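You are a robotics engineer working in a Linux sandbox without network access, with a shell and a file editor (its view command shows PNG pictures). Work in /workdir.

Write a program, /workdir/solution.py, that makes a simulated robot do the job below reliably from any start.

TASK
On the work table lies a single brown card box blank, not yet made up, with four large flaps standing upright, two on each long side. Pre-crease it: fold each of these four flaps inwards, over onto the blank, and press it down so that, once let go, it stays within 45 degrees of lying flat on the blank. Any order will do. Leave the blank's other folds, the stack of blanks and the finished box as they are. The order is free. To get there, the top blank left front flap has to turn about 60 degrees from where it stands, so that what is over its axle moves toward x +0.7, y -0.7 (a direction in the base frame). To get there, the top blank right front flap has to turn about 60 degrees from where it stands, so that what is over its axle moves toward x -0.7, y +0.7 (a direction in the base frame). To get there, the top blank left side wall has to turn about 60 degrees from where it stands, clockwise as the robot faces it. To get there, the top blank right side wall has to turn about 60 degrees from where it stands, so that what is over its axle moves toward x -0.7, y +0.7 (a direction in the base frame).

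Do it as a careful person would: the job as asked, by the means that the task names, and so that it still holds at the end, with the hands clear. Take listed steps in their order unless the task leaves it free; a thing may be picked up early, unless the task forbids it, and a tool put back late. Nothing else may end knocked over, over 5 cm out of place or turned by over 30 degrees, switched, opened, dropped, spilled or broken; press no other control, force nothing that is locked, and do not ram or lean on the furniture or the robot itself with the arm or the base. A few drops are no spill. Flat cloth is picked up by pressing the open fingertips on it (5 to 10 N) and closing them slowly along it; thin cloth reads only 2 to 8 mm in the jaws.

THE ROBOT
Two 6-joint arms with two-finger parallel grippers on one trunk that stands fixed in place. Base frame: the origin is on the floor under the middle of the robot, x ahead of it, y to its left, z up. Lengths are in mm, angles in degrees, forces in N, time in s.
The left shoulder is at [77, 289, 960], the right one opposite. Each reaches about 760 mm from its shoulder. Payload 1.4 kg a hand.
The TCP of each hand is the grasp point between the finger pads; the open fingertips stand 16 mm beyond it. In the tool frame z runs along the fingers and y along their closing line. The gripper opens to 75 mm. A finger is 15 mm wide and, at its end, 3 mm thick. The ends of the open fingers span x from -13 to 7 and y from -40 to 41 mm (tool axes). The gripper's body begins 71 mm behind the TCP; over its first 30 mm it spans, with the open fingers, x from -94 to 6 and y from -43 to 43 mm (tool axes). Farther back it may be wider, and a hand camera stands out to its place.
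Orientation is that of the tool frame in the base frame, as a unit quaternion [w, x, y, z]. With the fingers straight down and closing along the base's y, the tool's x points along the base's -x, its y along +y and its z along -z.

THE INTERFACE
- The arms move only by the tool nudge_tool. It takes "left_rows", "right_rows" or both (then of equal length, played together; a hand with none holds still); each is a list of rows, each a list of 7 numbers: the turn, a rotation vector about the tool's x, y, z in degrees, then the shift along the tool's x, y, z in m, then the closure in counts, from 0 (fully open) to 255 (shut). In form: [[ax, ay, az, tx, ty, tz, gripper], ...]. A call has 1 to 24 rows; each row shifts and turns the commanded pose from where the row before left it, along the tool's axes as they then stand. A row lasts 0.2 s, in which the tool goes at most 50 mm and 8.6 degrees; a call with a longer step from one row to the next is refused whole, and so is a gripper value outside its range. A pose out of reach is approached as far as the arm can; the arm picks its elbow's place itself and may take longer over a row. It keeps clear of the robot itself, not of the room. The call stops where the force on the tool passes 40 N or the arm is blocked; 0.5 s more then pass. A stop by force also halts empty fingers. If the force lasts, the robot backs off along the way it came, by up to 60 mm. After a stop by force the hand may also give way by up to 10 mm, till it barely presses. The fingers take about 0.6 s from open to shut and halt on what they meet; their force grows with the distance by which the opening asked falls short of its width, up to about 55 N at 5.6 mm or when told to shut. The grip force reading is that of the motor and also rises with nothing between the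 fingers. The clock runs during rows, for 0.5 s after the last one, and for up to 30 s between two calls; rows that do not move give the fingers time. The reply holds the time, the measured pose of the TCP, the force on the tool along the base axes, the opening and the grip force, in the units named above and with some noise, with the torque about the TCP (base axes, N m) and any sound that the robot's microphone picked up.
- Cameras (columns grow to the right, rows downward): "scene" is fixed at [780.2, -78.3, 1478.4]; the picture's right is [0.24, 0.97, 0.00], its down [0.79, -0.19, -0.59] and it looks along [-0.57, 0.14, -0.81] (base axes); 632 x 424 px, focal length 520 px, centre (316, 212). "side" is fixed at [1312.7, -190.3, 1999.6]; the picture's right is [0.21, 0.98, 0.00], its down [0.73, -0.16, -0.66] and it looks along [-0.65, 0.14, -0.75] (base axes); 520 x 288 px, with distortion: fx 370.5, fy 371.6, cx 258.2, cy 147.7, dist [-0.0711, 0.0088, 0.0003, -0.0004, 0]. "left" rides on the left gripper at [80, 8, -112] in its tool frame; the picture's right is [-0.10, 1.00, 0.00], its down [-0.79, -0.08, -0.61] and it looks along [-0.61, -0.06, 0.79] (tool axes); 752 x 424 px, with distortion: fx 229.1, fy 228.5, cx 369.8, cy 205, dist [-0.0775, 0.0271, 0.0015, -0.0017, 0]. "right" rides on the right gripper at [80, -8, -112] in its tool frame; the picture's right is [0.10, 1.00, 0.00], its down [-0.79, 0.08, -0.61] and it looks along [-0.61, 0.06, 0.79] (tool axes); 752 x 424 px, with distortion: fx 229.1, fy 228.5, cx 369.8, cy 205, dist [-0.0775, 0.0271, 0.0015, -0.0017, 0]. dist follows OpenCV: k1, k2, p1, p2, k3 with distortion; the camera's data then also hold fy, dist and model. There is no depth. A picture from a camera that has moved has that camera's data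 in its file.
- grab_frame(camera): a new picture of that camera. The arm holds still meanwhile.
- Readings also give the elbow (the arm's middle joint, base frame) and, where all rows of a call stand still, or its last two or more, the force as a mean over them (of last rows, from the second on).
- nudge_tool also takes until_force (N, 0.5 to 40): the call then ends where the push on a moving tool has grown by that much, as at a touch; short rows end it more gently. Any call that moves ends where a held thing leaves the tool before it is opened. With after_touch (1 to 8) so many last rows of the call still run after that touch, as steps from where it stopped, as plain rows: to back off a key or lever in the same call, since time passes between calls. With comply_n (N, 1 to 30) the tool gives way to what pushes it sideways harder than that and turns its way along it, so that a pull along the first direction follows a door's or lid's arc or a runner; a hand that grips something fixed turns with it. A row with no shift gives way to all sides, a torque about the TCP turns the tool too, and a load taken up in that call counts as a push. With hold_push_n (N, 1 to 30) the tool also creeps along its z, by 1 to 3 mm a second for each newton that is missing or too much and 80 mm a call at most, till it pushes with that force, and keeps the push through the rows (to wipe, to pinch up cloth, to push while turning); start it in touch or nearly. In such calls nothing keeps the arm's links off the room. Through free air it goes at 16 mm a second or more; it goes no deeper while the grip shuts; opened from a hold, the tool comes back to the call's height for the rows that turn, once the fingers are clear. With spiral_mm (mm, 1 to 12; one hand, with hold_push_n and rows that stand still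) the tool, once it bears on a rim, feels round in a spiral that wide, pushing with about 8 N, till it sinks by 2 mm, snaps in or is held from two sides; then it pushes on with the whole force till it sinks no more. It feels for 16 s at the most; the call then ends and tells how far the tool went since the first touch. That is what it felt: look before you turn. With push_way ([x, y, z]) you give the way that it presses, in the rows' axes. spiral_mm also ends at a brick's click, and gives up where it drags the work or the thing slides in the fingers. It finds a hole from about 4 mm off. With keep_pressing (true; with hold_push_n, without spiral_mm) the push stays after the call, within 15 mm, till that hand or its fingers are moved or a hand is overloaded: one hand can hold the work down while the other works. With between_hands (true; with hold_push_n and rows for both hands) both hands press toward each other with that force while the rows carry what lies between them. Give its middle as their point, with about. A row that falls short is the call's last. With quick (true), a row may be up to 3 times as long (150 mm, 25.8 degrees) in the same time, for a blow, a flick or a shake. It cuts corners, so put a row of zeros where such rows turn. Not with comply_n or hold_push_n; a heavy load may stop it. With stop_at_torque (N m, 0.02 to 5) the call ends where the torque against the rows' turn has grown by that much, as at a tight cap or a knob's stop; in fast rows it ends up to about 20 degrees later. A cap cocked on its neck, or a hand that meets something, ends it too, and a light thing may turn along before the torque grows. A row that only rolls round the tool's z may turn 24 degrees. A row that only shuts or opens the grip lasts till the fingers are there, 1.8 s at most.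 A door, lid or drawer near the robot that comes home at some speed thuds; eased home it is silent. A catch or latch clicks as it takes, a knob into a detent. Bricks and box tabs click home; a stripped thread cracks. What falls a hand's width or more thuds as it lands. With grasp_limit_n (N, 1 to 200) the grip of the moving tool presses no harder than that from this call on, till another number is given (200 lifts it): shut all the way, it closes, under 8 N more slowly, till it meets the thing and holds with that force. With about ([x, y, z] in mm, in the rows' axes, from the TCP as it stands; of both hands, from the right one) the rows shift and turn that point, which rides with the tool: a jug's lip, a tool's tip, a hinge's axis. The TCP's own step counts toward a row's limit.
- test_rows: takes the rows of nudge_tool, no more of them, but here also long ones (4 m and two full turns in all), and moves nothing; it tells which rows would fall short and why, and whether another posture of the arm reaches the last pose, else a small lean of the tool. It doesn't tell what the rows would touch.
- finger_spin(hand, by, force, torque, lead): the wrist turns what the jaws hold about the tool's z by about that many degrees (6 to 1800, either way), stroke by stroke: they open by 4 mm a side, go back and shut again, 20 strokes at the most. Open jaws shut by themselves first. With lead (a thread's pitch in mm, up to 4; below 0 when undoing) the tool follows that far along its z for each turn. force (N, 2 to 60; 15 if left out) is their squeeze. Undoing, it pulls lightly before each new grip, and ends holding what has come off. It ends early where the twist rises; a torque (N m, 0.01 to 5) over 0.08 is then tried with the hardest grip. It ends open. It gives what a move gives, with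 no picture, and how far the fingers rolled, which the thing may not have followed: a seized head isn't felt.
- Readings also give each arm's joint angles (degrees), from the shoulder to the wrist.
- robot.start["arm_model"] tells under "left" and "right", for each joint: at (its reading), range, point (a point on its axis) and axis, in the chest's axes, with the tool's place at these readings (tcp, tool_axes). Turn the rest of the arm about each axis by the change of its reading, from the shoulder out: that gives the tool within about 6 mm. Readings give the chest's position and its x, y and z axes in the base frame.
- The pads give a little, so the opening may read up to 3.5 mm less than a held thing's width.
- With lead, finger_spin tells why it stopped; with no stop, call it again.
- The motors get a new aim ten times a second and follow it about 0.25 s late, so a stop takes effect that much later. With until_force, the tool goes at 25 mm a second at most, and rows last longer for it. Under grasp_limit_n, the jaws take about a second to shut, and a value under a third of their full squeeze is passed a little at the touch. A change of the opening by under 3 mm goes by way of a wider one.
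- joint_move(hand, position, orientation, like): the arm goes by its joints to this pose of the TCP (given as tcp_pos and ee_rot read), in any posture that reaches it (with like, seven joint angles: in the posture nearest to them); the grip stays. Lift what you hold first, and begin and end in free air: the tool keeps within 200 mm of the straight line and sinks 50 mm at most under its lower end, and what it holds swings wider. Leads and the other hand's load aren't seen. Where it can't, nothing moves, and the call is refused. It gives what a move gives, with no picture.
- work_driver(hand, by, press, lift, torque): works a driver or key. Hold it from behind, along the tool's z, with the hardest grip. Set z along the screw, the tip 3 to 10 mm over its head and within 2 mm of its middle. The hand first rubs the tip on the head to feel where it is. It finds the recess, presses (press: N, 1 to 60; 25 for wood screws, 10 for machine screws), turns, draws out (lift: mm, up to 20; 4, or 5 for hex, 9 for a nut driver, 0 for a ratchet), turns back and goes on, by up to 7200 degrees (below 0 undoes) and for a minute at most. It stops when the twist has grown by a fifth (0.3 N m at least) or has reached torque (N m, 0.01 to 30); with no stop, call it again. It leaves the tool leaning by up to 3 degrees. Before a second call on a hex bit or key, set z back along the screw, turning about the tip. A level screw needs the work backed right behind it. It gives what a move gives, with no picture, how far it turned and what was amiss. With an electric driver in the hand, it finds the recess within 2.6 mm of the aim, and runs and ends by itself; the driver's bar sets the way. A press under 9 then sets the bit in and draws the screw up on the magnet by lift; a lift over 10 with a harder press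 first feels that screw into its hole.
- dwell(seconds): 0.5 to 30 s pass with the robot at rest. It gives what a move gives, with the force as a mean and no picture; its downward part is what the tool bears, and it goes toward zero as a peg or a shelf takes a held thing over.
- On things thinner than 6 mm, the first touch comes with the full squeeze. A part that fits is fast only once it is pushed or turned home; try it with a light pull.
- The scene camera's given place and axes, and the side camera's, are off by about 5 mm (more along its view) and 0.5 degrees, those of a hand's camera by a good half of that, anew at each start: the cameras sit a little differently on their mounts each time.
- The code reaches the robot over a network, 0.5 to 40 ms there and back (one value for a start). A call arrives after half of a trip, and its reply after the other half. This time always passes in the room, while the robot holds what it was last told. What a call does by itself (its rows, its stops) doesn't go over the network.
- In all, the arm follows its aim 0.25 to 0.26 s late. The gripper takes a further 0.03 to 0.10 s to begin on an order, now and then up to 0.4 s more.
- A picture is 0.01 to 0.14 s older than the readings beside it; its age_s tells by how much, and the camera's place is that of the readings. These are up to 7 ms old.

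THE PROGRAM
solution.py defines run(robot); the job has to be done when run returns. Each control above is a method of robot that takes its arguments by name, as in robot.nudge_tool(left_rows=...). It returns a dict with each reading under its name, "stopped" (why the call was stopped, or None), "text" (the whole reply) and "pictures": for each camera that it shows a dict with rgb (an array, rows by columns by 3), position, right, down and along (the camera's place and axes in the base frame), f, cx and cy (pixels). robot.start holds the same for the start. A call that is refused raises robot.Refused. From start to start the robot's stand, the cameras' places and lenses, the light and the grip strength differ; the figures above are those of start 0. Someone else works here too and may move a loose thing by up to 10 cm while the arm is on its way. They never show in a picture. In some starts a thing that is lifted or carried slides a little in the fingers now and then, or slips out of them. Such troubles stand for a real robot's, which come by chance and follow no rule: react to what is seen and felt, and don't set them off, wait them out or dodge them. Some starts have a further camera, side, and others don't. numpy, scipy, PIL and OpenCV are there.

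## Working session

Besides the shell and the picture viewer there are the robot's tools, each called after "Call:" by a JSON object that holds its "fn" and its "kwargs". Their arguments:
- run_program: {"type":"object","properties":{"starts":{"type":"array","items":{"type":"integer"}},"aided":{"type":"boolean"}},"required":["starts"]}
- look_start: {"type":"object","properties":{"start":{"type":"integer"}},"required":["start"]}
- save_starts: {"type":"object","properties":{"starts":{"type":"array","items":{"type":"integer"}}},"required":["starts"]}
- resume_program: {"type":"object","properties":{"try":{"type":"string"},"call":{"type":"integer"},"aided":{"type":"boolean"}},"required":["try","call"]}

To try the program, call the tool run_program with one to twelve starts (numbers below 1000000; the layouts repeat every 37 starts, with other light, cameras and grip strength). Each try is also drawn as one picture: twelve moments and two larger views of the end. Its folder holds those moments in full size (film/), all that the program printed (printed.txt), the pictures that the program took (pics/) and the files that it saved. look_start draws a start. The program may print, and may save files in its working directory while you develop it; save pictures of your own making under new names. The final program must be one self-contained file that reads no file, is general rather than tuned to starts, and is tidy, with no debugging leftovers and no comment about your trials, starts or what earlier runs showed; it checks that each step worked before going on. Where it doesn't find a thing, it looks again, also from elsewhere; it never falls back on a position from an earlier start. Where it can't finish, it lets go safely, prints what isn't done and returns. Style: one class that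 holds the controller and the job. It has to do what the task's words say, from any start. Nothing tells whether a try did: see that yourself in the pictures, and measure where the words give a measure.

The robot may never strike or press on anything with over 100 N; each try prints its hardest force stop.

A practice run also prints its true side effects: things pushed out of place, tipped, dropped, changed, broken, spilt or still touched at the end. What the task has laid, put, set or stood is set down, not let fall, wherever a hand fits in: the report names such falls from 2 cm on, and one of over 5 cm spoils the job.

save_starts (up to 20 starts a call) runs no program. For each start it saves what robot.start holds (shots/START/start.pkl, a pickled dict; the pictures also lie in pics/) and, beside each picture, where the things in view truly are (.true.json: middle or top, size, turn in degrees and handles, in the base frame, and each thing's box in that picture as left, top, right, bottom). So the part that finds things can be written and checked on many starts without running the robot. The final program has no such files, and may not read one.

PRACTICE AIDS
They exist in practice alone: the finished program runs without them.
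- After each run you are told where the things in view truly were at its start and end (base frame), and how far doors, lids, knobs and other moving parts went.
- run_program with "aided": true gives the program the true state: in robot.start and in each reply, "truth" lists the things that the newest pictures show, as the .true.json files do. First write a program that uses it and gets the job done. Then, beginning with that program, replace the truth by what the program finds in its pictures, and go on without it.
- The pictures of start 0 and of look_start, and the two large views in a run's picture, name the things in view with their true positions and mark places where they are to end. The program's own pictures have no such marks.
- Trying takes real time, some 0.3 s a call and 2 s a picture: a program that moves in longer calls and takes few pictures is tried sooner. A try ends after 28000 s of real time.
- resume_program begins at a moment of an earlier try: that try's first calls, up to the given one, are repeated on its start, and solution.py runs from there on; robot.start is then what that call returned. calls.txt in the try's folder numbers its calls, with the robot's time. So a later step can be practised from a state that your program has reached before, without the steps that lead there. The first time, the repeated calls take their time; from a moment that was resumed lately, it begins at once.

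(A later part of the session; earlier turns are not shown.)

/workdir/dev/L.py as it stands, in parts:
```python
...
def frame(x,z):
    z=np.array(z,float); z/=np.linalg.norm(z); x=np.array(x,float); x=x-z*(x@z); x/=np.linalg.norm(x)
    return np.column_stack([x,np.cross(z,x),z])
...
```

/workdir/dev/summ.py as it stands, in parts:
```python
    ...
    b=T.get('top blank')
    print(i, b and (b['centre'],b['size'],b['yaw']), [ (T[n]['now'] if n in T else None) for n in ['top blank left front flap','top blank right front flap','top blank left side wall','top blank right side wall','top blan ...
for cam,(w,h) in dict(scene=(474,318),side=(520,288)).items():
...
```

```bash
cd /workdir; grep -v '^$' runs/004_start1/printed.txt | sed 's/^ *blank/   B/; s/  */ /g' | head -48
```

```text
above t=2.4 l at [-99.6 125.6 153.5] err [0.9 0.3 1.1] rot [ 0. 0.3 -0.5] F [ 0.1 -5.1 1.8] 
above t=2.4 r at [-106.3 -117.8 157.8] err [ 0.9 -0.1 4.7] rot [ 0.1 -0.8 -0.6] F [-1.1 1.7 1.2] 
 B [0. 0. 0.] -45.0 0 [99.8, 99.9, 99.8, 99.9, 0.0, -0.0, 35.9, 28.9]
down t=3.5 l at [-102. 120.2 77. ] err [-1.5 -2. 4.6] rot [-0.1 -0.4 -0.4] F [ 0.6 -1. 3.6] 
down t=3.5 r at [-106.3 -116.2 78. ] err [ 0.9 -1.5 4.9] rot [-0.2 -0.5 -0.5] F [-0.4 0.4 2.3] 
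 B [0. 0. 0.] -45.0 0 [99.8, 99.9, 99.8, 99.9, 0.0, -0.0, 35.9, 28.9]
arc95 t=4.9 l at [-100.4 95.2 66.9] err [ 0.1 4.2 -0.3] rot [ 0.1 0.4 -0.2] F [1.3 3. 0.7] 
arc95 t=4.9 r at [-109.2 -81.6 63.8] err [-2. 1.8 -4.1] rot [0.6 0.6 0.4] F [ 4.6 -2.8 -1.4] 
 B [-0. 5.7 0. ] -47.0 0 [100.1, 100.0, 106.3, 100.3, -0.0, -0.0, 35.9, 28.9]
arc115 t=6.0 l at [-99.5 77.7 61.8] err [ 1. 5.2 -0.5] rot [ 0.2 0.5 -0.1] F [-0.8 5. 1.1] 
arc115 t=6.0 r at [-108.3 -65.3 59.9] err [-1.1 -0.4 -3.1] rot [0.5 0.4 0.3] F [ 2.8 -2.8 -1.6] 
 B [-0. 5.7 0. ] -47.0 0 [117.6, 100.0, 122.0, 100.3, -0.0, -0.0, 36.0, 28.9]
arc130 t=6.9 l at [-99.8 65.7 54. ] err [ 0.7 5.3 -0.5] rot [0.1 0.5 0. ] F [1.4 5.9 0.9] 
arc130 t=6.9 r at [-107.6 -53.8 56. ] err [-0.3 -0.9 0.7] rot [ 0.2 0.4 -0. ] F [ 2.1 -1.8 0. ] 
 B [-0. 5.7 0. ] -47.0 0 [133.6, 100.1, 132.4, 100.3, -0.0, -0.0, 36.0, 28.9]
arc145 t=7.9 l at [-99.2 55.9 43.8] err [ 1.3 5.3 -0.2] rot [ 0. 0.4 -0.1] F [0.4 2.6 0.8] 
arc145 t=7.9 r at [-105.4 -45. 52. ] err [ 1.8 -1.9 7.3] rot [-0.8 0.1 -0.5] F [-0.1 -0.5 1.4] 
 B [-0. 5.7 0. ] -47.0 0 [149.3, 100.1, 139.7, 100.3, -0.0, -0.0, 36.0, 28.9]
arc160 t=8.8 l at [-98.9 48.3 33.3] err [1.6 4.2 2.1] rot [ 0. 0.4 -0.1] F [-0.3 3.7 1. ] 
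arc160 t=8.8 r at [-105.7 -38. 37.5] err [ 1.5 -1.4 5.5] rot [-0.6 0.2 -0.4] F [ 0.1 -0.7 2.2] 
 B [0.7 4.9 0. ] -47.0 0 [165.7, 100.1, 152.4, 100.3, -0.0, -0.0, 36.0, 28.9]
arc170 t=9.8 l at [-99.3 44.8 25.5] err [1.2 3.3 3.5] rot [ 0. 0.1 -0. ] F [0.4 2. 4. ] 
arc170 t=9.8 r at [-105.1 -35.9 28.2] err [ 2.1 -1.9 5.5] rot [-0.5 0.2 -0.4] F [-1.1 -0.7 2.9] 
 B [0.7 4.9 0. ] -47.0 0 [176.0, 100.1, 160.3, 100.3, -0.0, -0.0, 36.0, 28.9]
arc180 t=10.7 l at [-97.7 38.6 24.9] err [ 2.8 -2.1 12.5] rot [-0.8 -1.1 -0.2] F [-0.6 6.7 10.1] 
arc180 t=10.7 r at [-104.8 -35.4 19.3] err [ 2.4 -2.1 6.2] rot [-0.5 0.2 -0.4] F [ 0.9 -1.5 2.3] 
 B [ 2.8 -1.4 0. ] -46.0 0 [176.0, 100.2, 168.9, 100.3, 0.0, -0.0, 36.0, 28.9]
press t=12.1 l at [-96.5 36.7 21.1] err [ 4. -5.5 33.7] rot [-2.6 -1.2 0.4] F [-4.5 14.6 31.2] 
press t=12.1 r at [-97.9 -35.5 9.9] err [ 9.3 -0.8 21.8] rot [-3.2 0.9 -1.4] F [-5. -0.5 6.8] 
 B [ 4.2 -4.2 0. ] -46.0 0 [176.1, 100.2, 176.0, 100.2, 0.1, -0.1, 36.0, 28.9]
lift t=15.0 l at [-100.9 67.5 60.2] err [-0.4 -2.7 -2.2] rot [-0.5 -0.1 0.1] F [-0.3 -3.5 -0.9] 
lift t=15.0 r at [-109.5 -62.9 55.3] err [-2.3 -0.2 -7.8] rot [0.8 0.4 0.5] F [ 0.3 0.7 -2.4] 
 B [-0. 5.7 0. ] -48.0 0 [169.7, 100.2, 169.5, 100.2, 0.0, -0.0, 36.0, 28.9]
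lift t=16.5 l at [-101.5 111.2 127.8] err [-1.1 0.9 -4.6] rot [-0.3 0.6 -0. ] F [ 0.4 -1.2 -2.1] 
lift t=16.5 r at [-109.7 -102.1 122.9] err [ -2.5 0.6 -10.2] rot [1. 0. 0.5] F [ 0.2 0.4 -2.3] 
 B [-0. 5.7 0. ] -48.0 0 [169.7, 100.2, 169.5, 100.2, 0.0, -0.0, 36.0, 28.9]
 B [-0. 5.7 0. ] -48.0 0 [169.7, 100.2, 169.5, 100.2, 0.0, -0.0, 36.0, 28.9]
 B [-0. 5.7 0. ] -48.0 0 [169.7, 100.2, 169.5, 100.2, 0.0, -0.0, 36.0, 28.9]
 B [-0. 5.7 0. ] -48.0 0 [169.7, 100.2, 169.5, 100.2, 0.0, -0.0, 36.0, 28.9]
 B [-0. 5.7 0. ] -48.0 0 [169.7, 100.2, 169.5, 100.2, 0.0, -0.0, 36.0, 28.9]
above t=49.6 l at [ -4.2 124.7 152.7] err [-1.7 -0.6 0.3] rot [-0.5 -0.2 -0.2] F [-3. 3.2 -2.4] 
above t=49.6 r at [ -8.8 -119.1 159.6] err [ 0.4 -1.4 6.5] rot [-0.8 0. -0.6] F [-7.4 2.5 0.1] 
 B [-0. 5.7 0. ] -48.0 0 [169.7, 100.2, 169.5, 100.2, 0.0, -0.0, 36.0, 28.9]
down t=50.7 l at [ -3.2 121.1 77.4] err [-0.7 -1.1 5. ] rot [-0.6 -0.4 -0.3] F [-0.6 -0.5 3.4] 
down t=50.7 r at [ -7.3 -116.2 80.1] err [ 1.9 -1.5 7. ] rot [-0.7 0.3 -0.5] F [ 0.6 -1.6 3.4] 
 B [-0. 5.7 0. ] -48.0 0 [169.7, 100.2, 169.5, 100.2, 0.0, -0.0, 36.0, 28.9]
arc95 t=52.1 l at [-3.9 94.1 67.1] err [-1.4 3.2 -0.1] rot [0.1 0.2 0. ] F [-0.2 5. -0.2] 
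arc95 t=52.1 r at [-10.9 -83.3 60.6] err [-1.7 0.1 -7.3] rot [0.6 0.6 0.3] F [ 9.5 -4.2 -0.9] 
```

View /workdir/runs/004_start1/film.png

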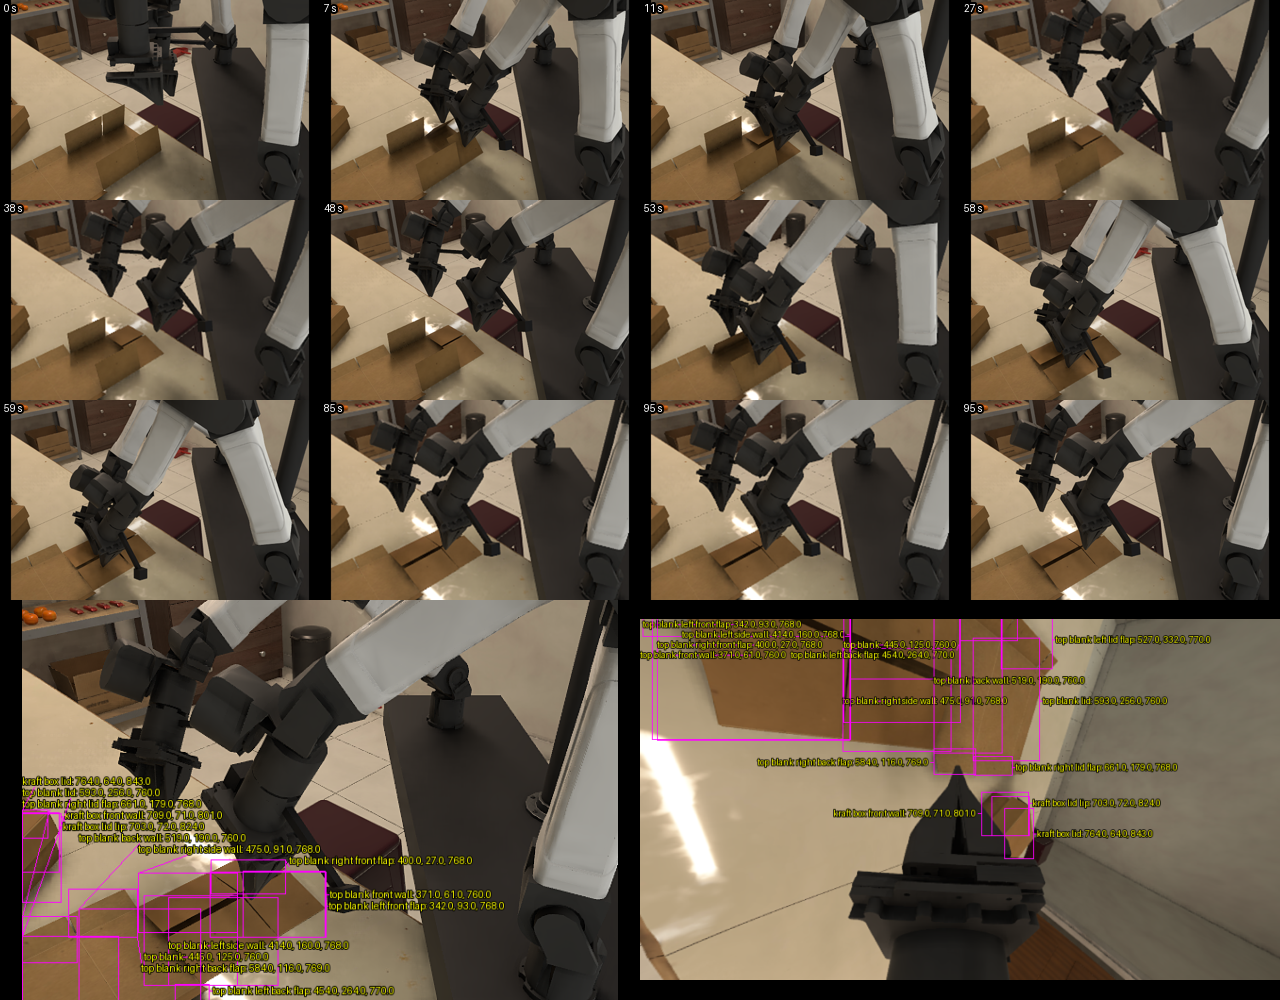

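```bash
cd /workdir; ls runs/004_start1/pics | grep png | tr '\n' ' '; python3 -c "
from PIL import Image
import glob
M=Image.new('RGB',(1504,1272))
f=sorted(glob.glob('runs/004_start1/pics/*_left.png')); g=sorted(glob.glob('runs/004_start1/pics/*_right.png')); s=sorted(glob.glob('runs/004_start1/pics/*_scene.png'));d=sorted(glob.glob('runs/004_start1/pics/*_side.png'))
M.paste(Image.open(f[2]),(0,0));M.paste(Image.open(g[2]),(752,0))
M.paste(Image.open(f[4]),(0,424));M.paste(Image.open(g[4]),(752,424))
M.paste(Image.open(s[-1]),(0,848));M.paste(Image.open(d[-1]).resize((752,416)),(752,848))
M.save('dev/a.png')
"
```

```text
000_left.png 000_right.png 000_scene.png 000_side.png 007_scene.png 012_scene.png 014_scene.png 015_left.png 016_right.png 025_scene.png 026_left.png 027_right.png 028_side.png 035_scene.png 040_scene.png 042_scene.png 043_left.png 044_right.png 053_scene.png 054_left.png 055_right.png 056_side.png 
```

View /workdir/dev/a.png

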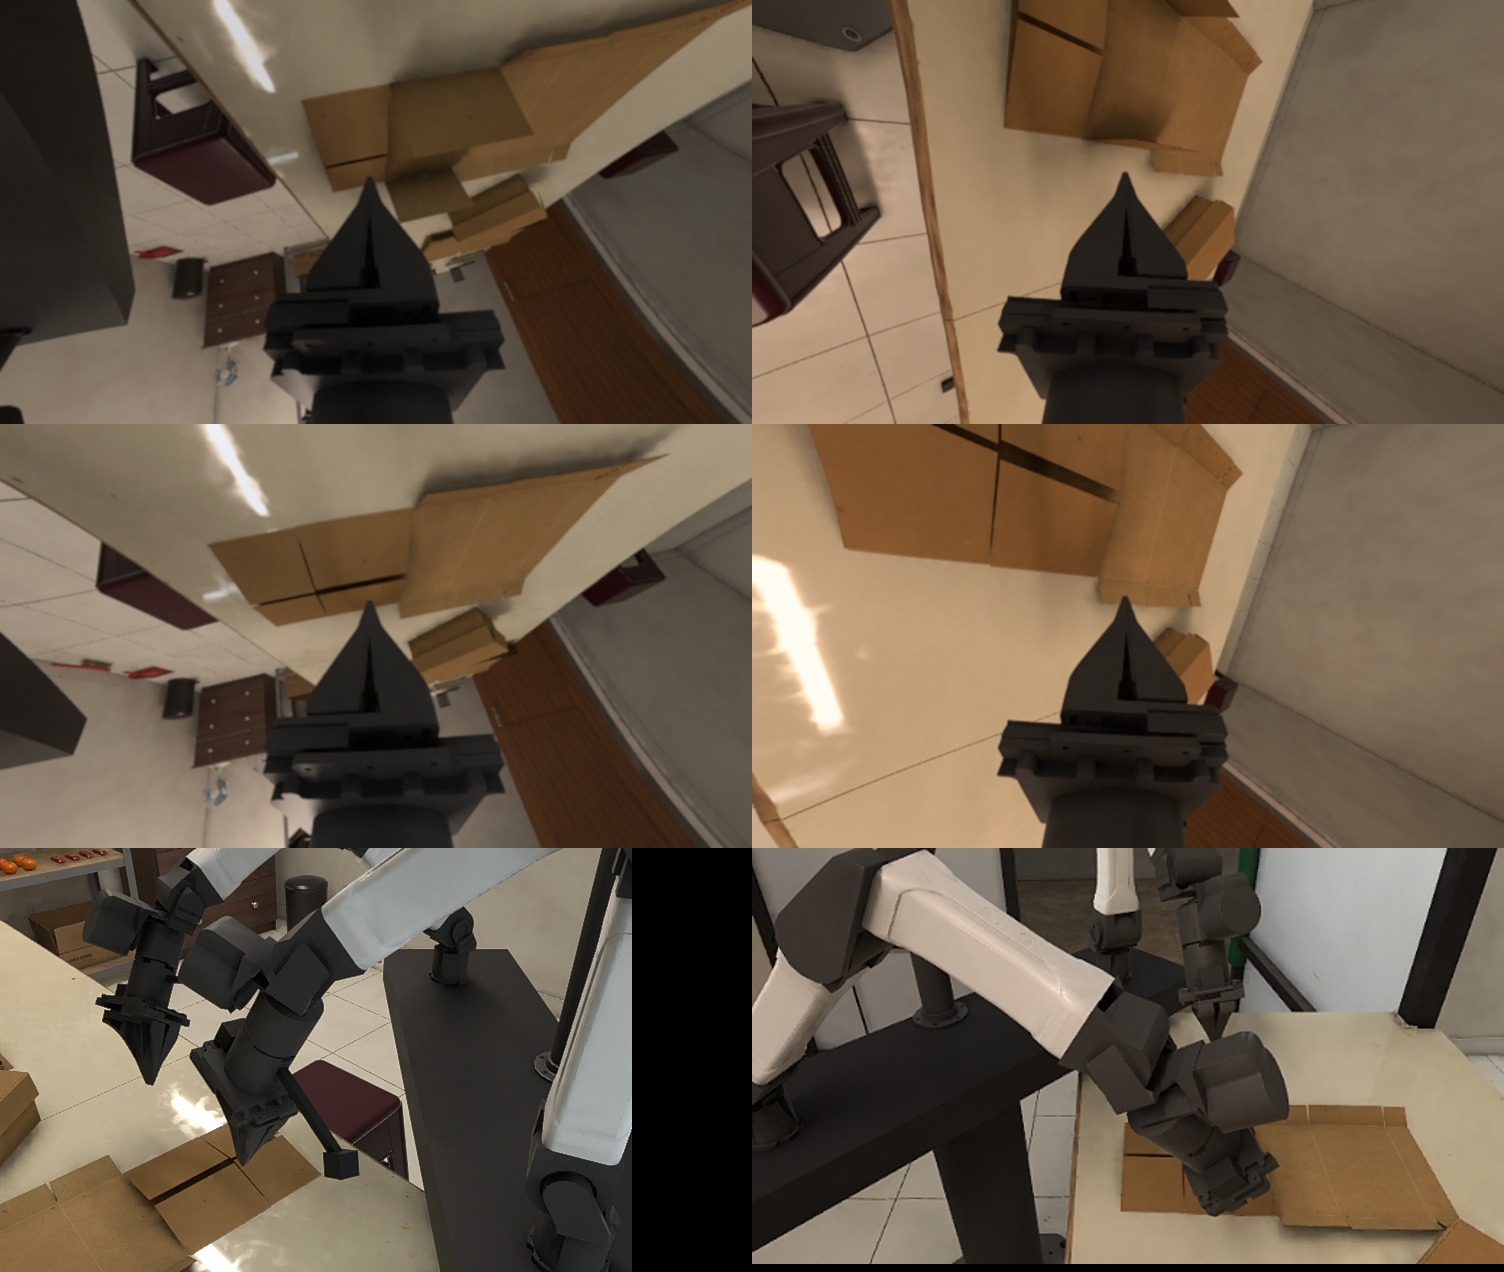

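```bash
cd /workdir/dev; cat > f1.py <<'E'
import pickle,numpy as np,cv2
ims=[]
for i,c in [(1,'scene'),(4,'scene'),(9,'side'),(6,'side'),(4,'left'),(1,'right'),(13,'left'),(17,'scene'),(22,'right'),(28,'scene'),(30,'left'),(33,'side')]:
    r=pickle.load(open(f'../shots/{i}/start.pkl','rb'))['pictures'][c]['rgb'].astype(np.float32)
    r=cv2.GaussianBlur(r,(0,0),0.8)
    f=np.log((r[...,0]+8)/(r[...,2]+8))
    v=cv2.applyColorMap(np.clip(f/1.4*255,0,255).astype(np.uint8),cv2.COLORMAP_TURBO)
    ims.append(np.vstack([cv2.resize(r[...,::-1].astype(np.uint8),(316,200)),cv2.resize(v,(316,200))]))
cv2.imwrite('a.png',np.vstack([np.hstack(ims[:6]),np.hstack(ims[6:])]))
E
python3 f1.py
```

```text
(no output)
```

View /workdir/dev/a.png

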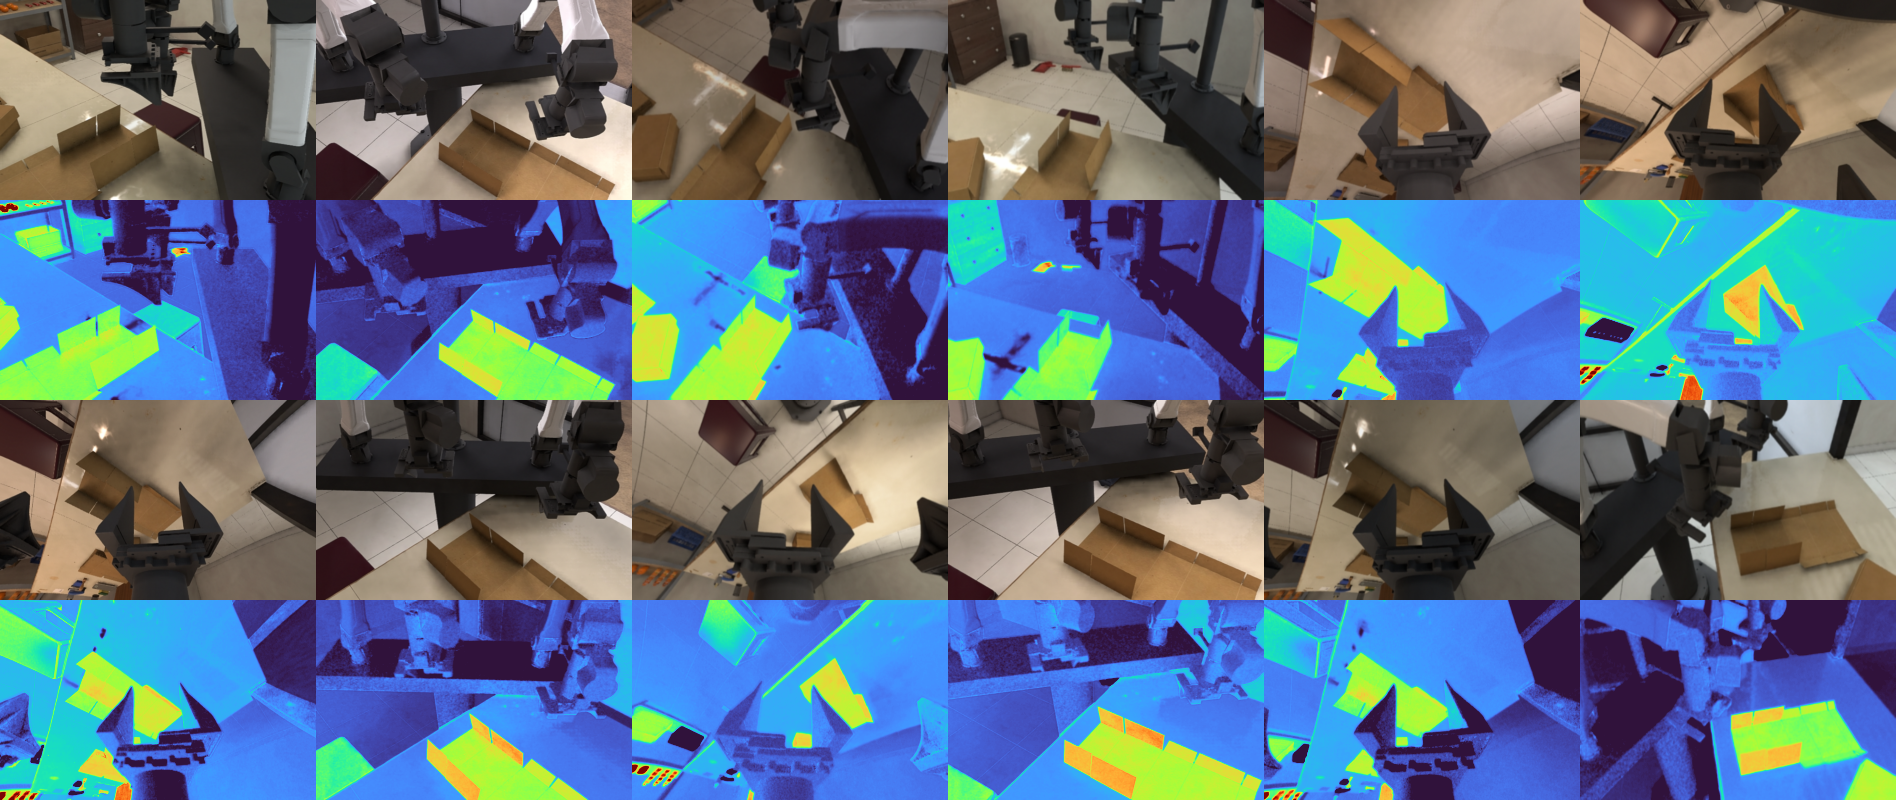

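```bash
cd /workdir/dev; cat > p0_head.py <<'E'
"""Pre-crease a box blank: fold its four large flaps inwards and press them down.

The blank lies loose, so the two hands fold opposite flaps at the same time and
their pushes cancel. A model of the blank is fitted to the pictures to find it,
to learn where each fingertip truly is, and to measure the flaps afterwards.

Blank frame: origin in the middle of the box's bottom, u from the front wall
toward the lid, v toward the left flaps, z up. Lengths in mm, angles in degrees.
"""
import itertools

import cv2
import numpy as np
from scipy import ndimage
from scipy.spatial.transform import Rotation

SIDE = {"left": 1, "right": -1}

# The blank. Flat panels: (from u, to u, half width). Flaps: (from u, to u, v of the fold, length).
FLAT_PANELS = [(-139, -57, 85), (-57, 57, 85.5), (57, 141, 85), (141, 257, 89), (257, 291, 87.3)]
LARGE_FLAPS = {"front flap": (-139, -58, 85, 83), "side wall": (-56, 56, 85.5, 81)}
SMALL_FLAPS = [(58, 139, 85, 34), (143, 253, 89, 32), (259, 290, 87.3, 34)]
SMALL_FLAP_ANGLE = {"left": 36, "right": 29}
UPRIGHT, CREASED = 100.0, 170.0     # flap angles: 0 is spread out, 180 flat on the blank
TABLE_HEIGHT = 760.0
HEADING = 45.0                      # of the u axis, as the task's fold directions give it

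# The hand, in tool axes.
TIP = np.array([-3.0, 0.0, 16.0])

E
cat > p1_vision.py <<'E'

# ---------------------------------------------------------------- model of the blank

def turn(vector):
    """Rotation matrix of a rotation vector in degrees."""
    return Rotation.from_rotvec(vector, degrees=True).as_matrix()


def to_base(pose, points):
    """Points of the blank frame in the base frame; pose is (x, y, z, heading)."""
    return np.asarray(points, float) @ turn([0, 0, pose[3]]).T + pose[:3]


def to_blank(pose, points):
    return (np.asarray(points, float) - pose[:3]) @ turn([0, 0, pose[3]])


def flap_panel(shape, hand, angle):
    """A flap as a rectangle: corner, edge along the fold, edge away from the fold."""
    u0, u1, fold, length = shape
    a = np.radians(angle)
    return np.array([[u0, SIDE[hand] * fold, 0], [u1 - u0, 0, 0],
                     [0, SIDE[hand] * length * np.cos(a), length * np.sin(a)]])


def blank_panels(angles):
    """All rectangles of the blank; angles maps (hand, flap) to the angle of a large flap."""
    panels = [np.array([[u0, -w, 0], [u1 - u0, 0, 0], [0, 2 * w, 0]]) for u0, u1, w in FLAT_PANELS]
    panels += [flap_panel(s, hand, SMALL_FLAP_ANGLE[hand]) for s in SMALL_FLAPS for hand in SIDE]
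    panels += [flap_panel(LARGE_FLAPS[flap], hand, a) for (hand, flap), a in angles.items()]
    return np.array(panels, float)


def edge_points(start, edge, spacing):
    """Evenly spaced points on an edge, each with the edge's direction."""
    length = np.linalg.norm(edge)
    count = max(1, round(length / spacing))
    points = start + np.outer((np.arange(count) + 0.5) / count, edge)
    return np.hstack([points, np.tile(edge / length, (count, 1))])


def rim_points(angles, spacing):
    """Points, with directions, on all edges that can be part of the blank's outline."""
    panels = blank_panels(angles)
    edges = [(panels[0, 0], panels[0, 2])]
    last = panels[len(FLAT_PANELS) - 1]
    edges.append((last[0] + last[1], last[2]))
    for corner, along, out in panels[len(FLAT_PANELS):]:
        edges += [(corner, along), (corner + out, along), (corner, out), (corner + along, out)]
    rim = np.vstack([edge_points(start, edge, spacing) for start, edge in edges])
    return rim[:, :3], rim[:, 3:]


def covered(eye, points, panels, up_to=np.inf):
    """Whether the ray from eye through each point meets a panel; the point lies at 1 on it."""
    corner, along, out = panels[:, 0], panels[:, 1], panels[:, 2]
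    normal = np.cross(along, out)
    rays = points - eye
    reach = ((corner - eye) * normal).sum(1) / (rays @ normal.T + 1e-9)
    hit = eye + reach[..., None] * rays[:, None] - corner
    a = (hit * along).sum(2) / (along ** 2).sum(1)
    b = (hit * out).sum(2) / (out ** 2).sum(1)
    return ((reach > 0) & (reach < up_to) & (np.abs(a - 0.5) < 0.52) & (np.abs(b - 0.5) < 0.5)).any(1)


# ---------------------------------------------------------------- pictures

def make_view(picture, fingertip=None):
    """A picture made ready for fitting; fingertip is given for a hand's camera.

    "warmth" is high on brown card whatever the shade, and NaN on the dark grey robot.
    "error" is a turn about "pivot" and a shift: from the room to where this camera sees it.
    """
    logs = np.log(cv2.GaussianBlur(picture["rgb"].astype(np.float32), (0, 0), 0.7) + 8)
    warmth, light = logs[..., 0] - logs[..., 2], logs.mean(2)
    bright = np.percentile(light, 85)
    robot = (light < bright - 0.65) & (warmth < np.median(warmth[light >= bright]) + 0.12)
    robot = cv2.morphologyEx(robot.astype(np.uint8), cv2.MORPH_OPEN, np.ones((5, 5), np.uint8))
    warmth[cv2.dilate(robot, np.ones((3, 3), np.uint8)) > 0] = np.nan
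    on_hand = fingertip is not None
    position = np.array(picture["position"], float)
    return {"warmth": warmth, "light": light, "on_hand": on_hand, "position": position,
            "axes": np.array([picture["right"], picture["down"], picture["along"]], float),
            "focal": np.array([picture["f"], picture.get("fy", picture["f"])]),
            "centre": np.array([picture["cx"], picture["cy"]]),
            "dist": picture.get("dist", np.zeros(5)),
            "pivot": fingertip if on_hand else position, "error": np.zeros(6),
            "spread": np.repeat([3.0, 8.0] if on_hand else [0.4, 5.0], 3)}


def project(view, points, error=None):
    """Pixels of base-frame points; NaN for points far outside the camera's field."""
    error = view["error"] if error is None else error
    seen = (points - view["pivot"]) @ turn(error[:3]).T + view["pivot"] + error[3:]
    local = (seen - view["position"]) @ view["axes"].T
    depth = np.where(local[..., 2] > 10, local[..., 2], np.nan)
    x, y = local[..., 0] / depth, local[..., 1] / depth
    r2 = x * x + y * y
    k1, k2, p1, p2, k3 = view["dist"]
    gain = np.where(r2 < 4, 1 + r2 * (k1 + r2 * (k2 + r2 * k3)), np.nan)
    bent = np.stack([x * gain + 2 * p1 * x * y + p2 * (r2 + 2 * x * x),
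                     y * gain + 2 * p2 * x * y + p1 * (r2 + 2 * y * y)], -1)
    return bent * view["focal"] + view["centre"]


def eye_of(view, pose):
    """The camera's corrected place in the blank frame."""
    arm = view["position"] - view["pivot"] - view["error"][3:]
    return to_blank(pose, arm @ turn(view["error"][:3]) + view["pivot"])


def sample(image, pixels):
    """Image values at pixels (x, y); NaN outside the picture."""
    where = np.nan_to_num(np.moveaxis(pixels, -1, 0)[::-1], nan=-9)
    return ndimage.map_coordinates(image, where, order=1, cval=np.nan)


def edge_normals(view, pose, points, directions):
    """Pixels of edge points, and unit normals of the edges in the picture."""
    pixels = project(view, to_base(pose, points))
    along = project(view, to_base(pose, points + directions)) - pixels
    along /= np.linalg.norm(along, axis=1, keepdims=True) + 1e-9
    return pixels, along[:, ::-1] * [1, -1]


def outline(view, pose, angles, spacing=9):
    """The blank's outline as this camera sees it: points, their pixels and outward normals."""
    points, directions = rim_points(angles, spacing)
    eye, panels = eye_of(view, pose), blank_panels(angles)
    across = np.cross(directions, points - eye)
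    across *= 4 / np.linalg.norm(across, axis=1, keepdims=True)
    plus, minus = covered(eye, points + across, panels), covered(eye, points - across, panels)
    pixels, normals = edge_normals(view, pose, points, directions)
    beyond = points + np.where(plus[:, None], -across, across)
    normals *= np.sign(((project(view, to_base(pose, beyond)) - pixels) * normals).sum(1, keepdims=True))
    keep = (plus != minus) & np.isfinite(normals).all(1)
    return points[keep], pixels[keep], normals[keep]


# ---------------------------------------------------------------- finding the blank

def search_table(views, angles, step=6.0, margin=14.0):
    """Rough pose of the blank: where card lies inside the model's outline and none outside."""
    xs, ys = np.arange(150, 800, step), np.arange(-350, 550, step)
    pad = int(380 / step)
    wide = [np.arange(-pad, len(axis) + pad) * step + axis[0] for axis in (xs, ys)]
    ground = np.stack(np.meshgrid(*wide, indexing="ij"), -1)
    spots = []                      # (point on the blank, point just off it)
    for corner, along, out in blank_panels(angles)[len(FLAT_PANELS):]:
        inward = out * margin / np.linalg.norm(out)
        for point in edge_points(corner + out, along, 30)[:, :3]:
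            spots.append((point - inward, point + inward))
            if np.linalg.norm(out) > 50:
                fold, aside = point - out, np.array([0, np.sign(corner[1]) * margin, 0])
                spots.append((fold - aside, fold + aside))
    for u, way in ((FLAT_PANELS[0][0], -margin), (FLAT_PANELS[-1][1], margin)):
        spots += [([u - way, v, 0], [u + way, v, 0]) for v in np.linspace(-70, 70, 7)]
    spots = np.array(spots, float)
    levels = np.round(spots[..., 2] / 10).astype(int)
    headings = HEADING + np.arange(-60, 61, 4)
    total = np.zeros((len(headings), len(xs), len(ys)), np.float32)
    for view in views:
        layers = {level: sample(view["warmth"], project(view, np.dstack(
            [ground, np.full(ground.shape[:2], TABLE_HEIGHT + 10 * level)]))) for level in np.unique(levels)}
        score = np.zeros_like(total)
        for plane, heading in zip(score, headings):
            cells = np.round((spots @ turn([0, 0, heading]).T)[..., :2] / step).astype(int) + pad
            for pair, pair_levels in zip(cells, levels):
                on, off = (layers[level][i:i + len(xs), j:j + len(ys)] for (i, j), level in zip(pair, pair_levels))
                plane += np.nan_to_num(np.clip(on - off, -0.35, 0.35))
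        if view["on_hand"]:
            score = ndimage.maximum_filter(score, (3, 7, 7))
        total += ndimage.gaussian_filter(score, (0.5, 1, 1))
    k, i, j = np.unravel_index(total.argmax(), total.shape)
    return np.array([xs[i], ys[j], TABLE_HEIGHT, headings[k]])


def aim_camera(view, pose, angles):
    """Rough turn of a hand's camera that lays the model's outline on the picture's."""
    points, _, normals = outline(view, pose, angles, 14)
    points = to_base(pose, points)

    def merit(error):
        pixels = project(view, points, error)
        contrast = sum(np.nan_to_num(np.clip(sample(view["warmth"], pixels - gap * normals)
                                             - sample(view["warmth"], pixels + gap * normals), -0.35, 0.35))
                       for gap in (4, 9))
        return contrast.sum() - 0.3 * ((error / view["spread"]) ** 2).sum()

    for reach, count, first in ((6, 7, 0), (12, 5, 3), (1.5, 3, 0)):
        trials = np.tile(view["error"], (count ** 3, 1))
        trials[:, first:first + 3] += list(itertools.product(np.linspace(-reach, reach, count), repeat=3))
        view["error"] = max(trials, key=merit)


def match_outline(view, pose, angles, reach):
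    """Card edges within reach pixels of the outline: points, pixels, normals, and how many were in view."""
    points, pixels, normals = outline(view, pose, angles)
    offsets = np.arange(-reach - 3, reach + 3.1, 0.5)
    profile = sample(view["warmth"], pixels[:, None] + offsets[:, None] * normals[:, None])
    drop = (profile[:, :-12] + profile[:, 2:-10] + profile[:, 4:-8]
            - profile[:, 8:-4] - profile[:, 10:-2] - profile[:, 12:]) / 3
    offsets = offsets[6:-6]
    in_view = np.isfinite(drop[:, len(offsets) // 2])
    drop = np.nan_to_num(drop)
    best = (drop * (1 - 0.4 * np.abs(offsets) / reach * (reach > 4))).argmax(1)
    found = (drop[np.arange(len(best)), best] > 0.14) & (best > 0) & (best < len(offsets) - 1)
    return points[found], (pixels + offsets[best, None] * normals)[found], normals[found], in_view.sum()


def fit_outline(views, pose, angles, reaches):
    """Refine the blank's pose and each camera's error together; returns the pose."""
    state = np.concatenate([pose] + [view["error"] for view in views])
    usual = np.concatenate([pose[:2], [TABLE_HEIGHT], pose[3:], np.zeros(len(state) - 4)])
    spread = np.concatenate([[100, 100, 10, 30]] + [view["spread"] for view in views])
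    for reach in reaches:
        normal, pull = np.diag(spread ** -2.0), (usual - state) / spread ** 2
        for n, view in enumerate(views):
            points, pixels, normals, _ = match_outline(view, state[:4], angles, reach)
            own = np.r_[0:4, 4 + 6 * n:10 + 6 * n]

            def misses(values):
                seen = project(view, to_base(values[:4], points), values[4:])
                return np.nan_to_num(((seen - pixels) * normals).sum(1))

            miss = misses(state[own])
            slope = np.array([(misses(state[own] + 0.01 * e) - miss) / 0.01 for e in np.eye(10)])
            weight = 0.2 / (1 + (miss / (0.35 * reach)) ** 2) ** 2
            normal[np.ix_(own, own)] += (slope * weight) @ slope.T
            pull[own] -= (slope * weight) @ miss
        state = state + np.linalg.solve(normal, pull)
        for n, view in enumerate(views):
            view["error"] = state[4 + 6 * n:10 + 6 * n]
    for view in views:
        points, _, _, in_view = match_outline(view, state[:4], angles, 2.5)
        view["matched"], view["share"] = len(points), len(points) / max(in_view, 1)
    return state[:4]


def locate(views, angles):
    pose = search_table(views, angles)
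    fixed = [view for view in views if not view["on_hand"]]
    if fixed:
        pose = fit_outline(fixed, pose, angles, (12, 8, 5))
    for view in views:
        if view["on_hand"]:
            aim_camera(view, pose, angles)
    return fit_outline(views, pose, angles, (14, 12, 10, 8, 6, 5, 4, 3, 3))
E
cat > vis.py <<'E'
import cv2,numpy as np
def draw(S,pic,view,pose,angles,scale=1):
    im=cv2.resize(pic['rgb'][...,::-1].copy(),None,fx=scale,fy=scale,interpolation=cv2.INTER_CUBIC)
    m=cv2.resize(np.isnan(view['warmth']).astype(np.uint8),None,fx=scale,fy=scale,interpolation=cv2.INTER_NEAREST)>0
    im[m,0]=120
    _,px,_=S.outline(view,pose,angles,5)
    for p in px: cv2.circle(im,tuple(int(round((v+.5)*scale-.5)) for v in p),1 if scale>1 else 0,(0,255,0),-1)
    return im
def sheet(ims,cols,w,h):
    rows=-(-len(ims)//cols); M=np.zeros((rows*h,cols*w,3),np.uint8)
    for k,im in enumerate(ims):
        s=min(w/im.shape[1],h/im.shape[0]); im=cv2.resize(im,None,fx=s,fy=s,interpolation=cv2.INTER_AREA)[:h,:w]
        M[k//cols*h:k//cols*h+im.shape[0],k%cols*w:k%cols*w+im.shape[1]]=im
    return M
E
cat > tv.py <<'E'
import sys,pickle,json,glob,time,numpy as np,cv2
import V as S, vis
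from scipy.spatial.transform import Rotation
np.set_printoptions(precision=1,suppress=True,linewidth=200)
cams=sys.argv[1].split(',')
for i in eval(sys.argv[2]):
    st=pickle.load(open(f'../shots/{i}/start.pkl','rb'))
    T={t['name']:t for f in glob.glob(f'../shots/{i}/pics/*.true.json') for t in json.load(open(f))['things']}
    ang={(h,f):100. for h in S.SIDE for f in S.LARGE_FLAPS}
    t0=time.time(); V=[]
    for c in cams:
        tip=None
        if c in S.SIDE:
            q=st[c+'_ee_rot']; tip=np.array(st[c+'_tcp_pos'])+Rotation.from_quat(q[1:]+q[:1]).apply(S.TIP)
        V.append(S.make_view(st['pictures'][c],tip))
    pose=S.locate(V,ang)
    print(i,pose-np.r_[T['top blank']['centre'],45],' '.join(f"{v['matched']}/{v['share']:.2f}" for v in V),*[v['error'] for v in V if v['on_hand']],'%.1fs'%(time.time()-t0))
cv2.imwrite('a.png',vis.sheet([vis.draw(S,st['pictures'][c],v,pose,ang,2) for c,v in zip(cams,V)],2,940,560))
E
cat p0_head.py p1_vision.py > V.py; python3 tv.py scene,side,left,right "[0,1,2,3,5,6,7,8,9,10,4]"
```

```text
0 [-4.1  3.5 -0.   0. ] 117/0.98 167/0.96 112/1.00 96/0.97 [-2.   2.   2.3  1.  -5.4  2.1] [-0.8  1.1  0.   3.8 -1.1 -2.8] 4.3s
1 [ 2.3 -5.8 -0.6  0. ] 84/1.01 163/0.98 103/1.02 104/0.96 [ 0.1 -1.1 -0.9  1.5  1.4  1.8] [-3.3  4.9 -2.5 -0.2 -6.9 -0.2] 4.3s
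2 [ 0.5  3.  -0.6 -0.2] 144/0.99 148/0.97 99/1.01 115/1.01 [-1.6  0.1  0.3 -0.  -2.7  2.5] [ 2.1  1.4 -1.1 -5.8 -0.   1.5] 4.5s
3 [ 3.1 -0.6  2.1 -0.3] 104/0.97 145/0.88 117/0.90 113/0.98 [ 0.8 -0.6 -1.3  0.3 -2.3 -1.4] [-0.   2.1 -1.8 -1.2 -0.3 -1.6] 4.2s
5 [ 2.2  3.4 -2.1 -0.2] 108/1.00 162/0.96 143/0.96 137/0.94 [-1.1  0.5 -1.2  2.1 -5.  -1.7] [-0.1 -1.   0.8 -6.6  3.6  3. ] 4.7s
6 [-0.  -0.5 -0.5  0.2] 102/1.02 109/0.96 109/0.90 105/0.98 [-1.8  1.7  1.3 -2.6 -2.   2.9] [-3.   4.3 -3.3  3.4 -5.7 -2.4] 4.4s
7 [-3.5 -0.2 -0.2 -0.4] 138/0.99 140/0.99 136/0.98 113/0.96 [-1.  -1.1 -5.   3.6 -3.8 -1.8] [-0.2  1.   2.6  1.9  4.8  2.2] 4.0s
8 [-1.5 -4.8  1.2 -0.2] 121/0.99 173/0.95 93/0.91 107/0.99 [ 1.3 -0.9 -2.1  7.3 -0.6 -5.6] [ 3.8  3.1 -3.1 -4.9  6.1  3.7] 4.4s
9 [ 0.8 -3.9  2.3 -0.2] 134/1.02 122/0.98 111/0.85 105/0.98 [ 1.5  1.6 -1.  -1.6  5.1 -0.6] [ 3.  -0.3  0.9 -3.3  6.5 -0.7] 4.4s
10 [ 2.3 -3.  -0.5 -0.1] 146/0.99 137/0.99 124/0.97 121/0.98 [ 0.6  2.1 -1.6 -1.6  4.8  2.9] [ -4.2   4.4  -0.3   2.8 -11.9   2.2] 4.3s
4 [-0.9 -2.3 -3.6 -0.2] 120/1.00 169/0.97 108/1.00 101/1.00 [-0.2 -5.2  0.7  7.4 -1.3  0.8] [ 1.7 -2.4  0.9  0.1  9.   2.3] 4.0s
```

View /workdir/dev/a.png

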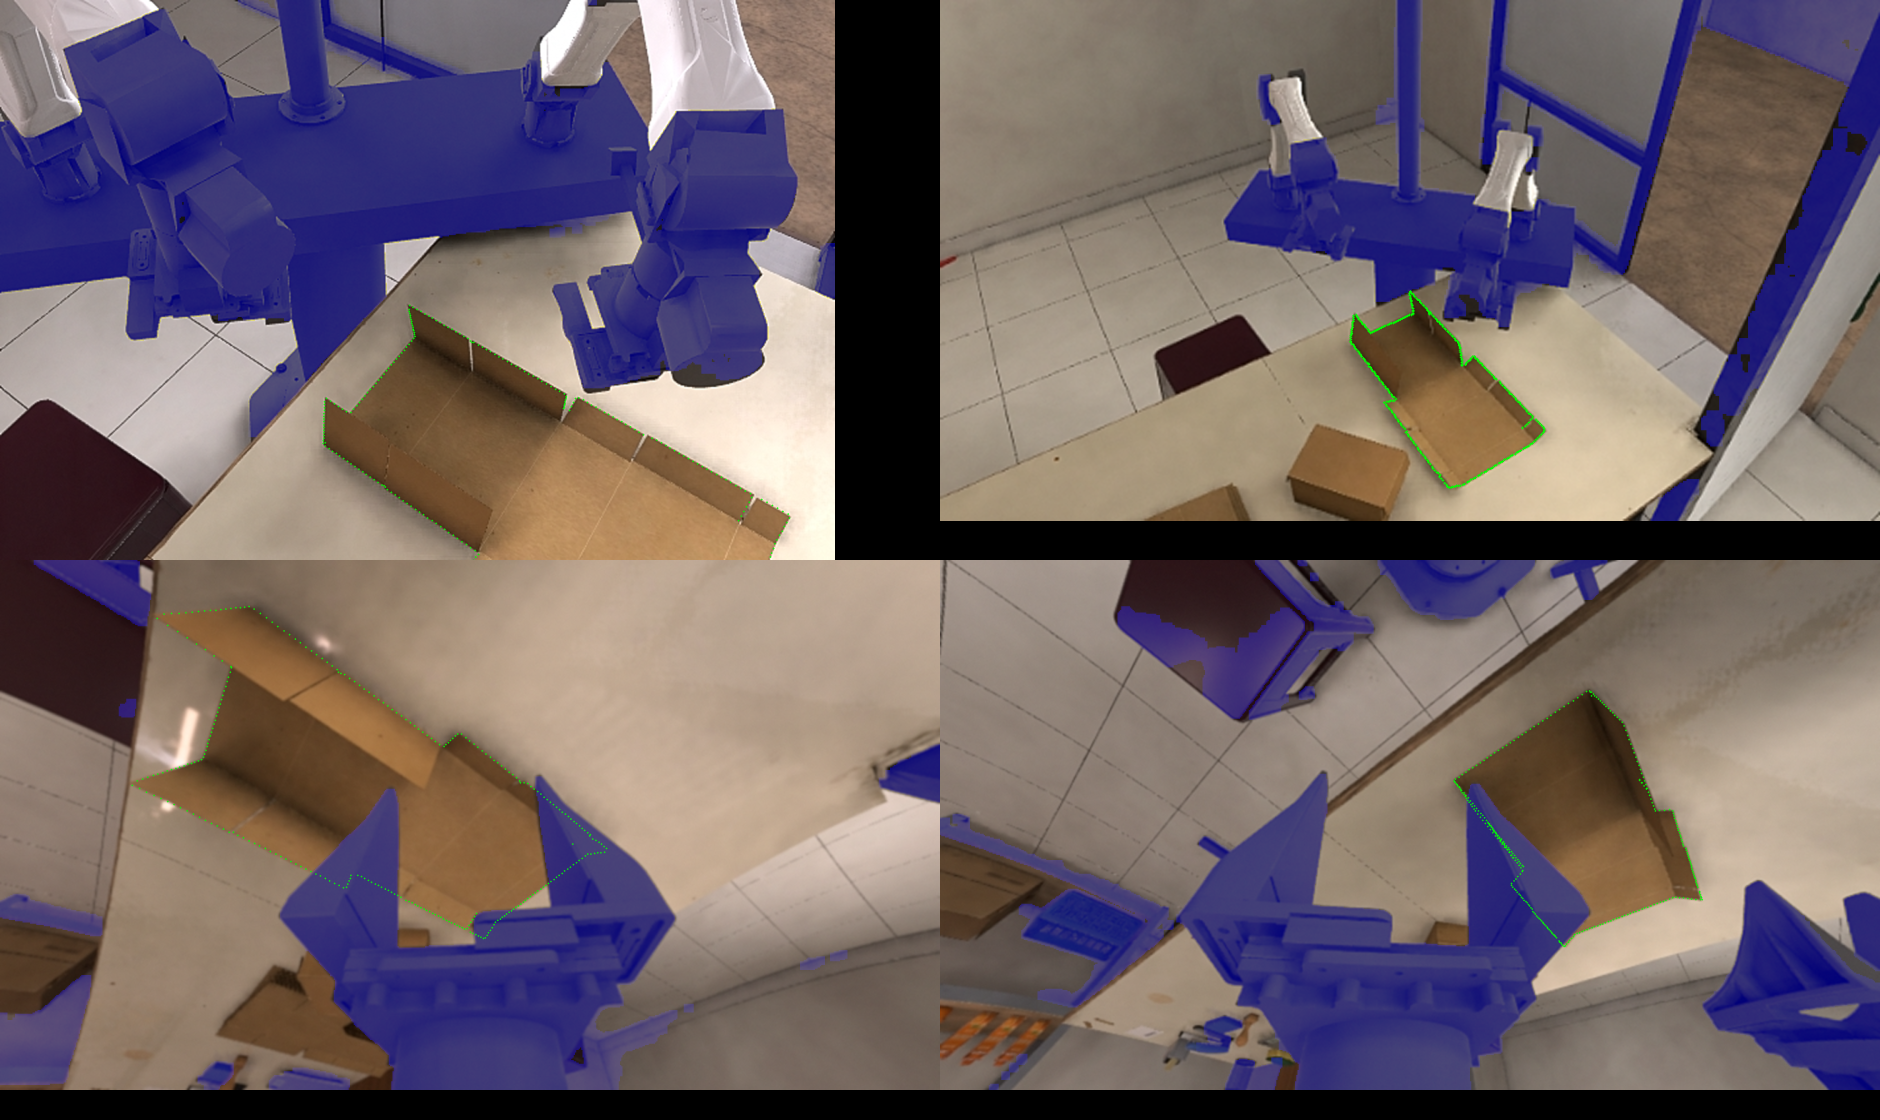

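```bash
cd /workdir/dev; export OMP_NUM_THREADS=1 OPENBLAS_NUM_THREADS=1
(python3 tv.py scene "range(37)" > o1.txt; python3 tv.py left,right "range(37)" > o2.txt) & (python3 tv.py left "range(37)" > o3.txt; python3 tv.py right "range(37)" > o4.txt); wait
python3 - <<'E'
import re,numpy as np
for f in ['o1','o2','o3','o4']:
    E=[];Sh=[]
    for l in open(f+'.txt'):
        e=np.array(re.search(r'\[(.*?)\]',l).group(1).split(),float); sh=[float(a) for a in re.findall(r'/([\d.]+)',l)]
        E.append(e); Sh+=sh
        if np.hypot(*e[:2])>22 or min(sh)<0.85: print(f,l.strip())
    print(f,np.abs(E).max(0),np.sqrt(np.mean(np.square(E),0)).round(1),min(Sh))
E
```

```text
o1 [14.5 15.   8.2  0.8] [5.7 5.7 3.5 0.4] 0.92
o2 17 [-8.1 -3.8  2.2 -3.7] 133/0.97 124/0.84 [ 2.3  3.7 -1.6 -1.2  1.3 -3.4] [-5.  -1.8  0.6  0.9 -0.6  5.1] 2.8s
o2 33 [ 2.6 -4.5  0.2 -0.6] 106/0.83 132/0.99 [-1.  -1.9 -1.3 -1.5 -2.6  0.8] [-0.8 -1.8  0.2  1.4  2.7 -0.6] 2.5s
o2 [ 8.1 13.3  5.3  3.7] [2.7 5.3 1.6 1.3] 0.83
o3 33 [ -0.8 -11.7   0.4  -1.8] 106/0.83 [-1.  -1.9 -0.  -0.1  0.1  0.3] 1.3s
o3 [14.4 12.8  3.7  5.5] [5.2 6.7 1.6 2.1] 0.83
o4 6 [ 16.6 -16.5  -2.   -3.1] 105/0.97 [-2.7  4.5  0.   0.   0.1 -1.3] 1.3s
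o4 19 [-1.7 -1.9 -1.9  3.4] 103/0.76 [-0.7  3.4  0.  -0.1  0.  -1.2] 1.6s
o4 20 [ 8.9 36.1 -0.1 -1.1] 49/0.56 [ 0.2 -0.8 -0.  -0.  -0.2 -0. ] 1.5s
o4 21 [-10.9  25.2   1.2   3.5] 125/0.95 [ 2.7 -2.3  0.  -0.1 -0.1  0.8] 1.7s
o4 28 [ 16.1 -27.4   0.4  -3.8] 94/1.04 [-0.7  2.  -0.   0.1  0.   0.2] 1.4s
o4 34 [-4.4 39.1  7.9  2.6] 91/0.87 [ 2.2 -1.8 -0.  -0.3 -0.3  5.1] 1.4s
o4 [16.6 39.1  7.9  4.3] [ 7.1 13.7  2.3  2. ] 0.56
```

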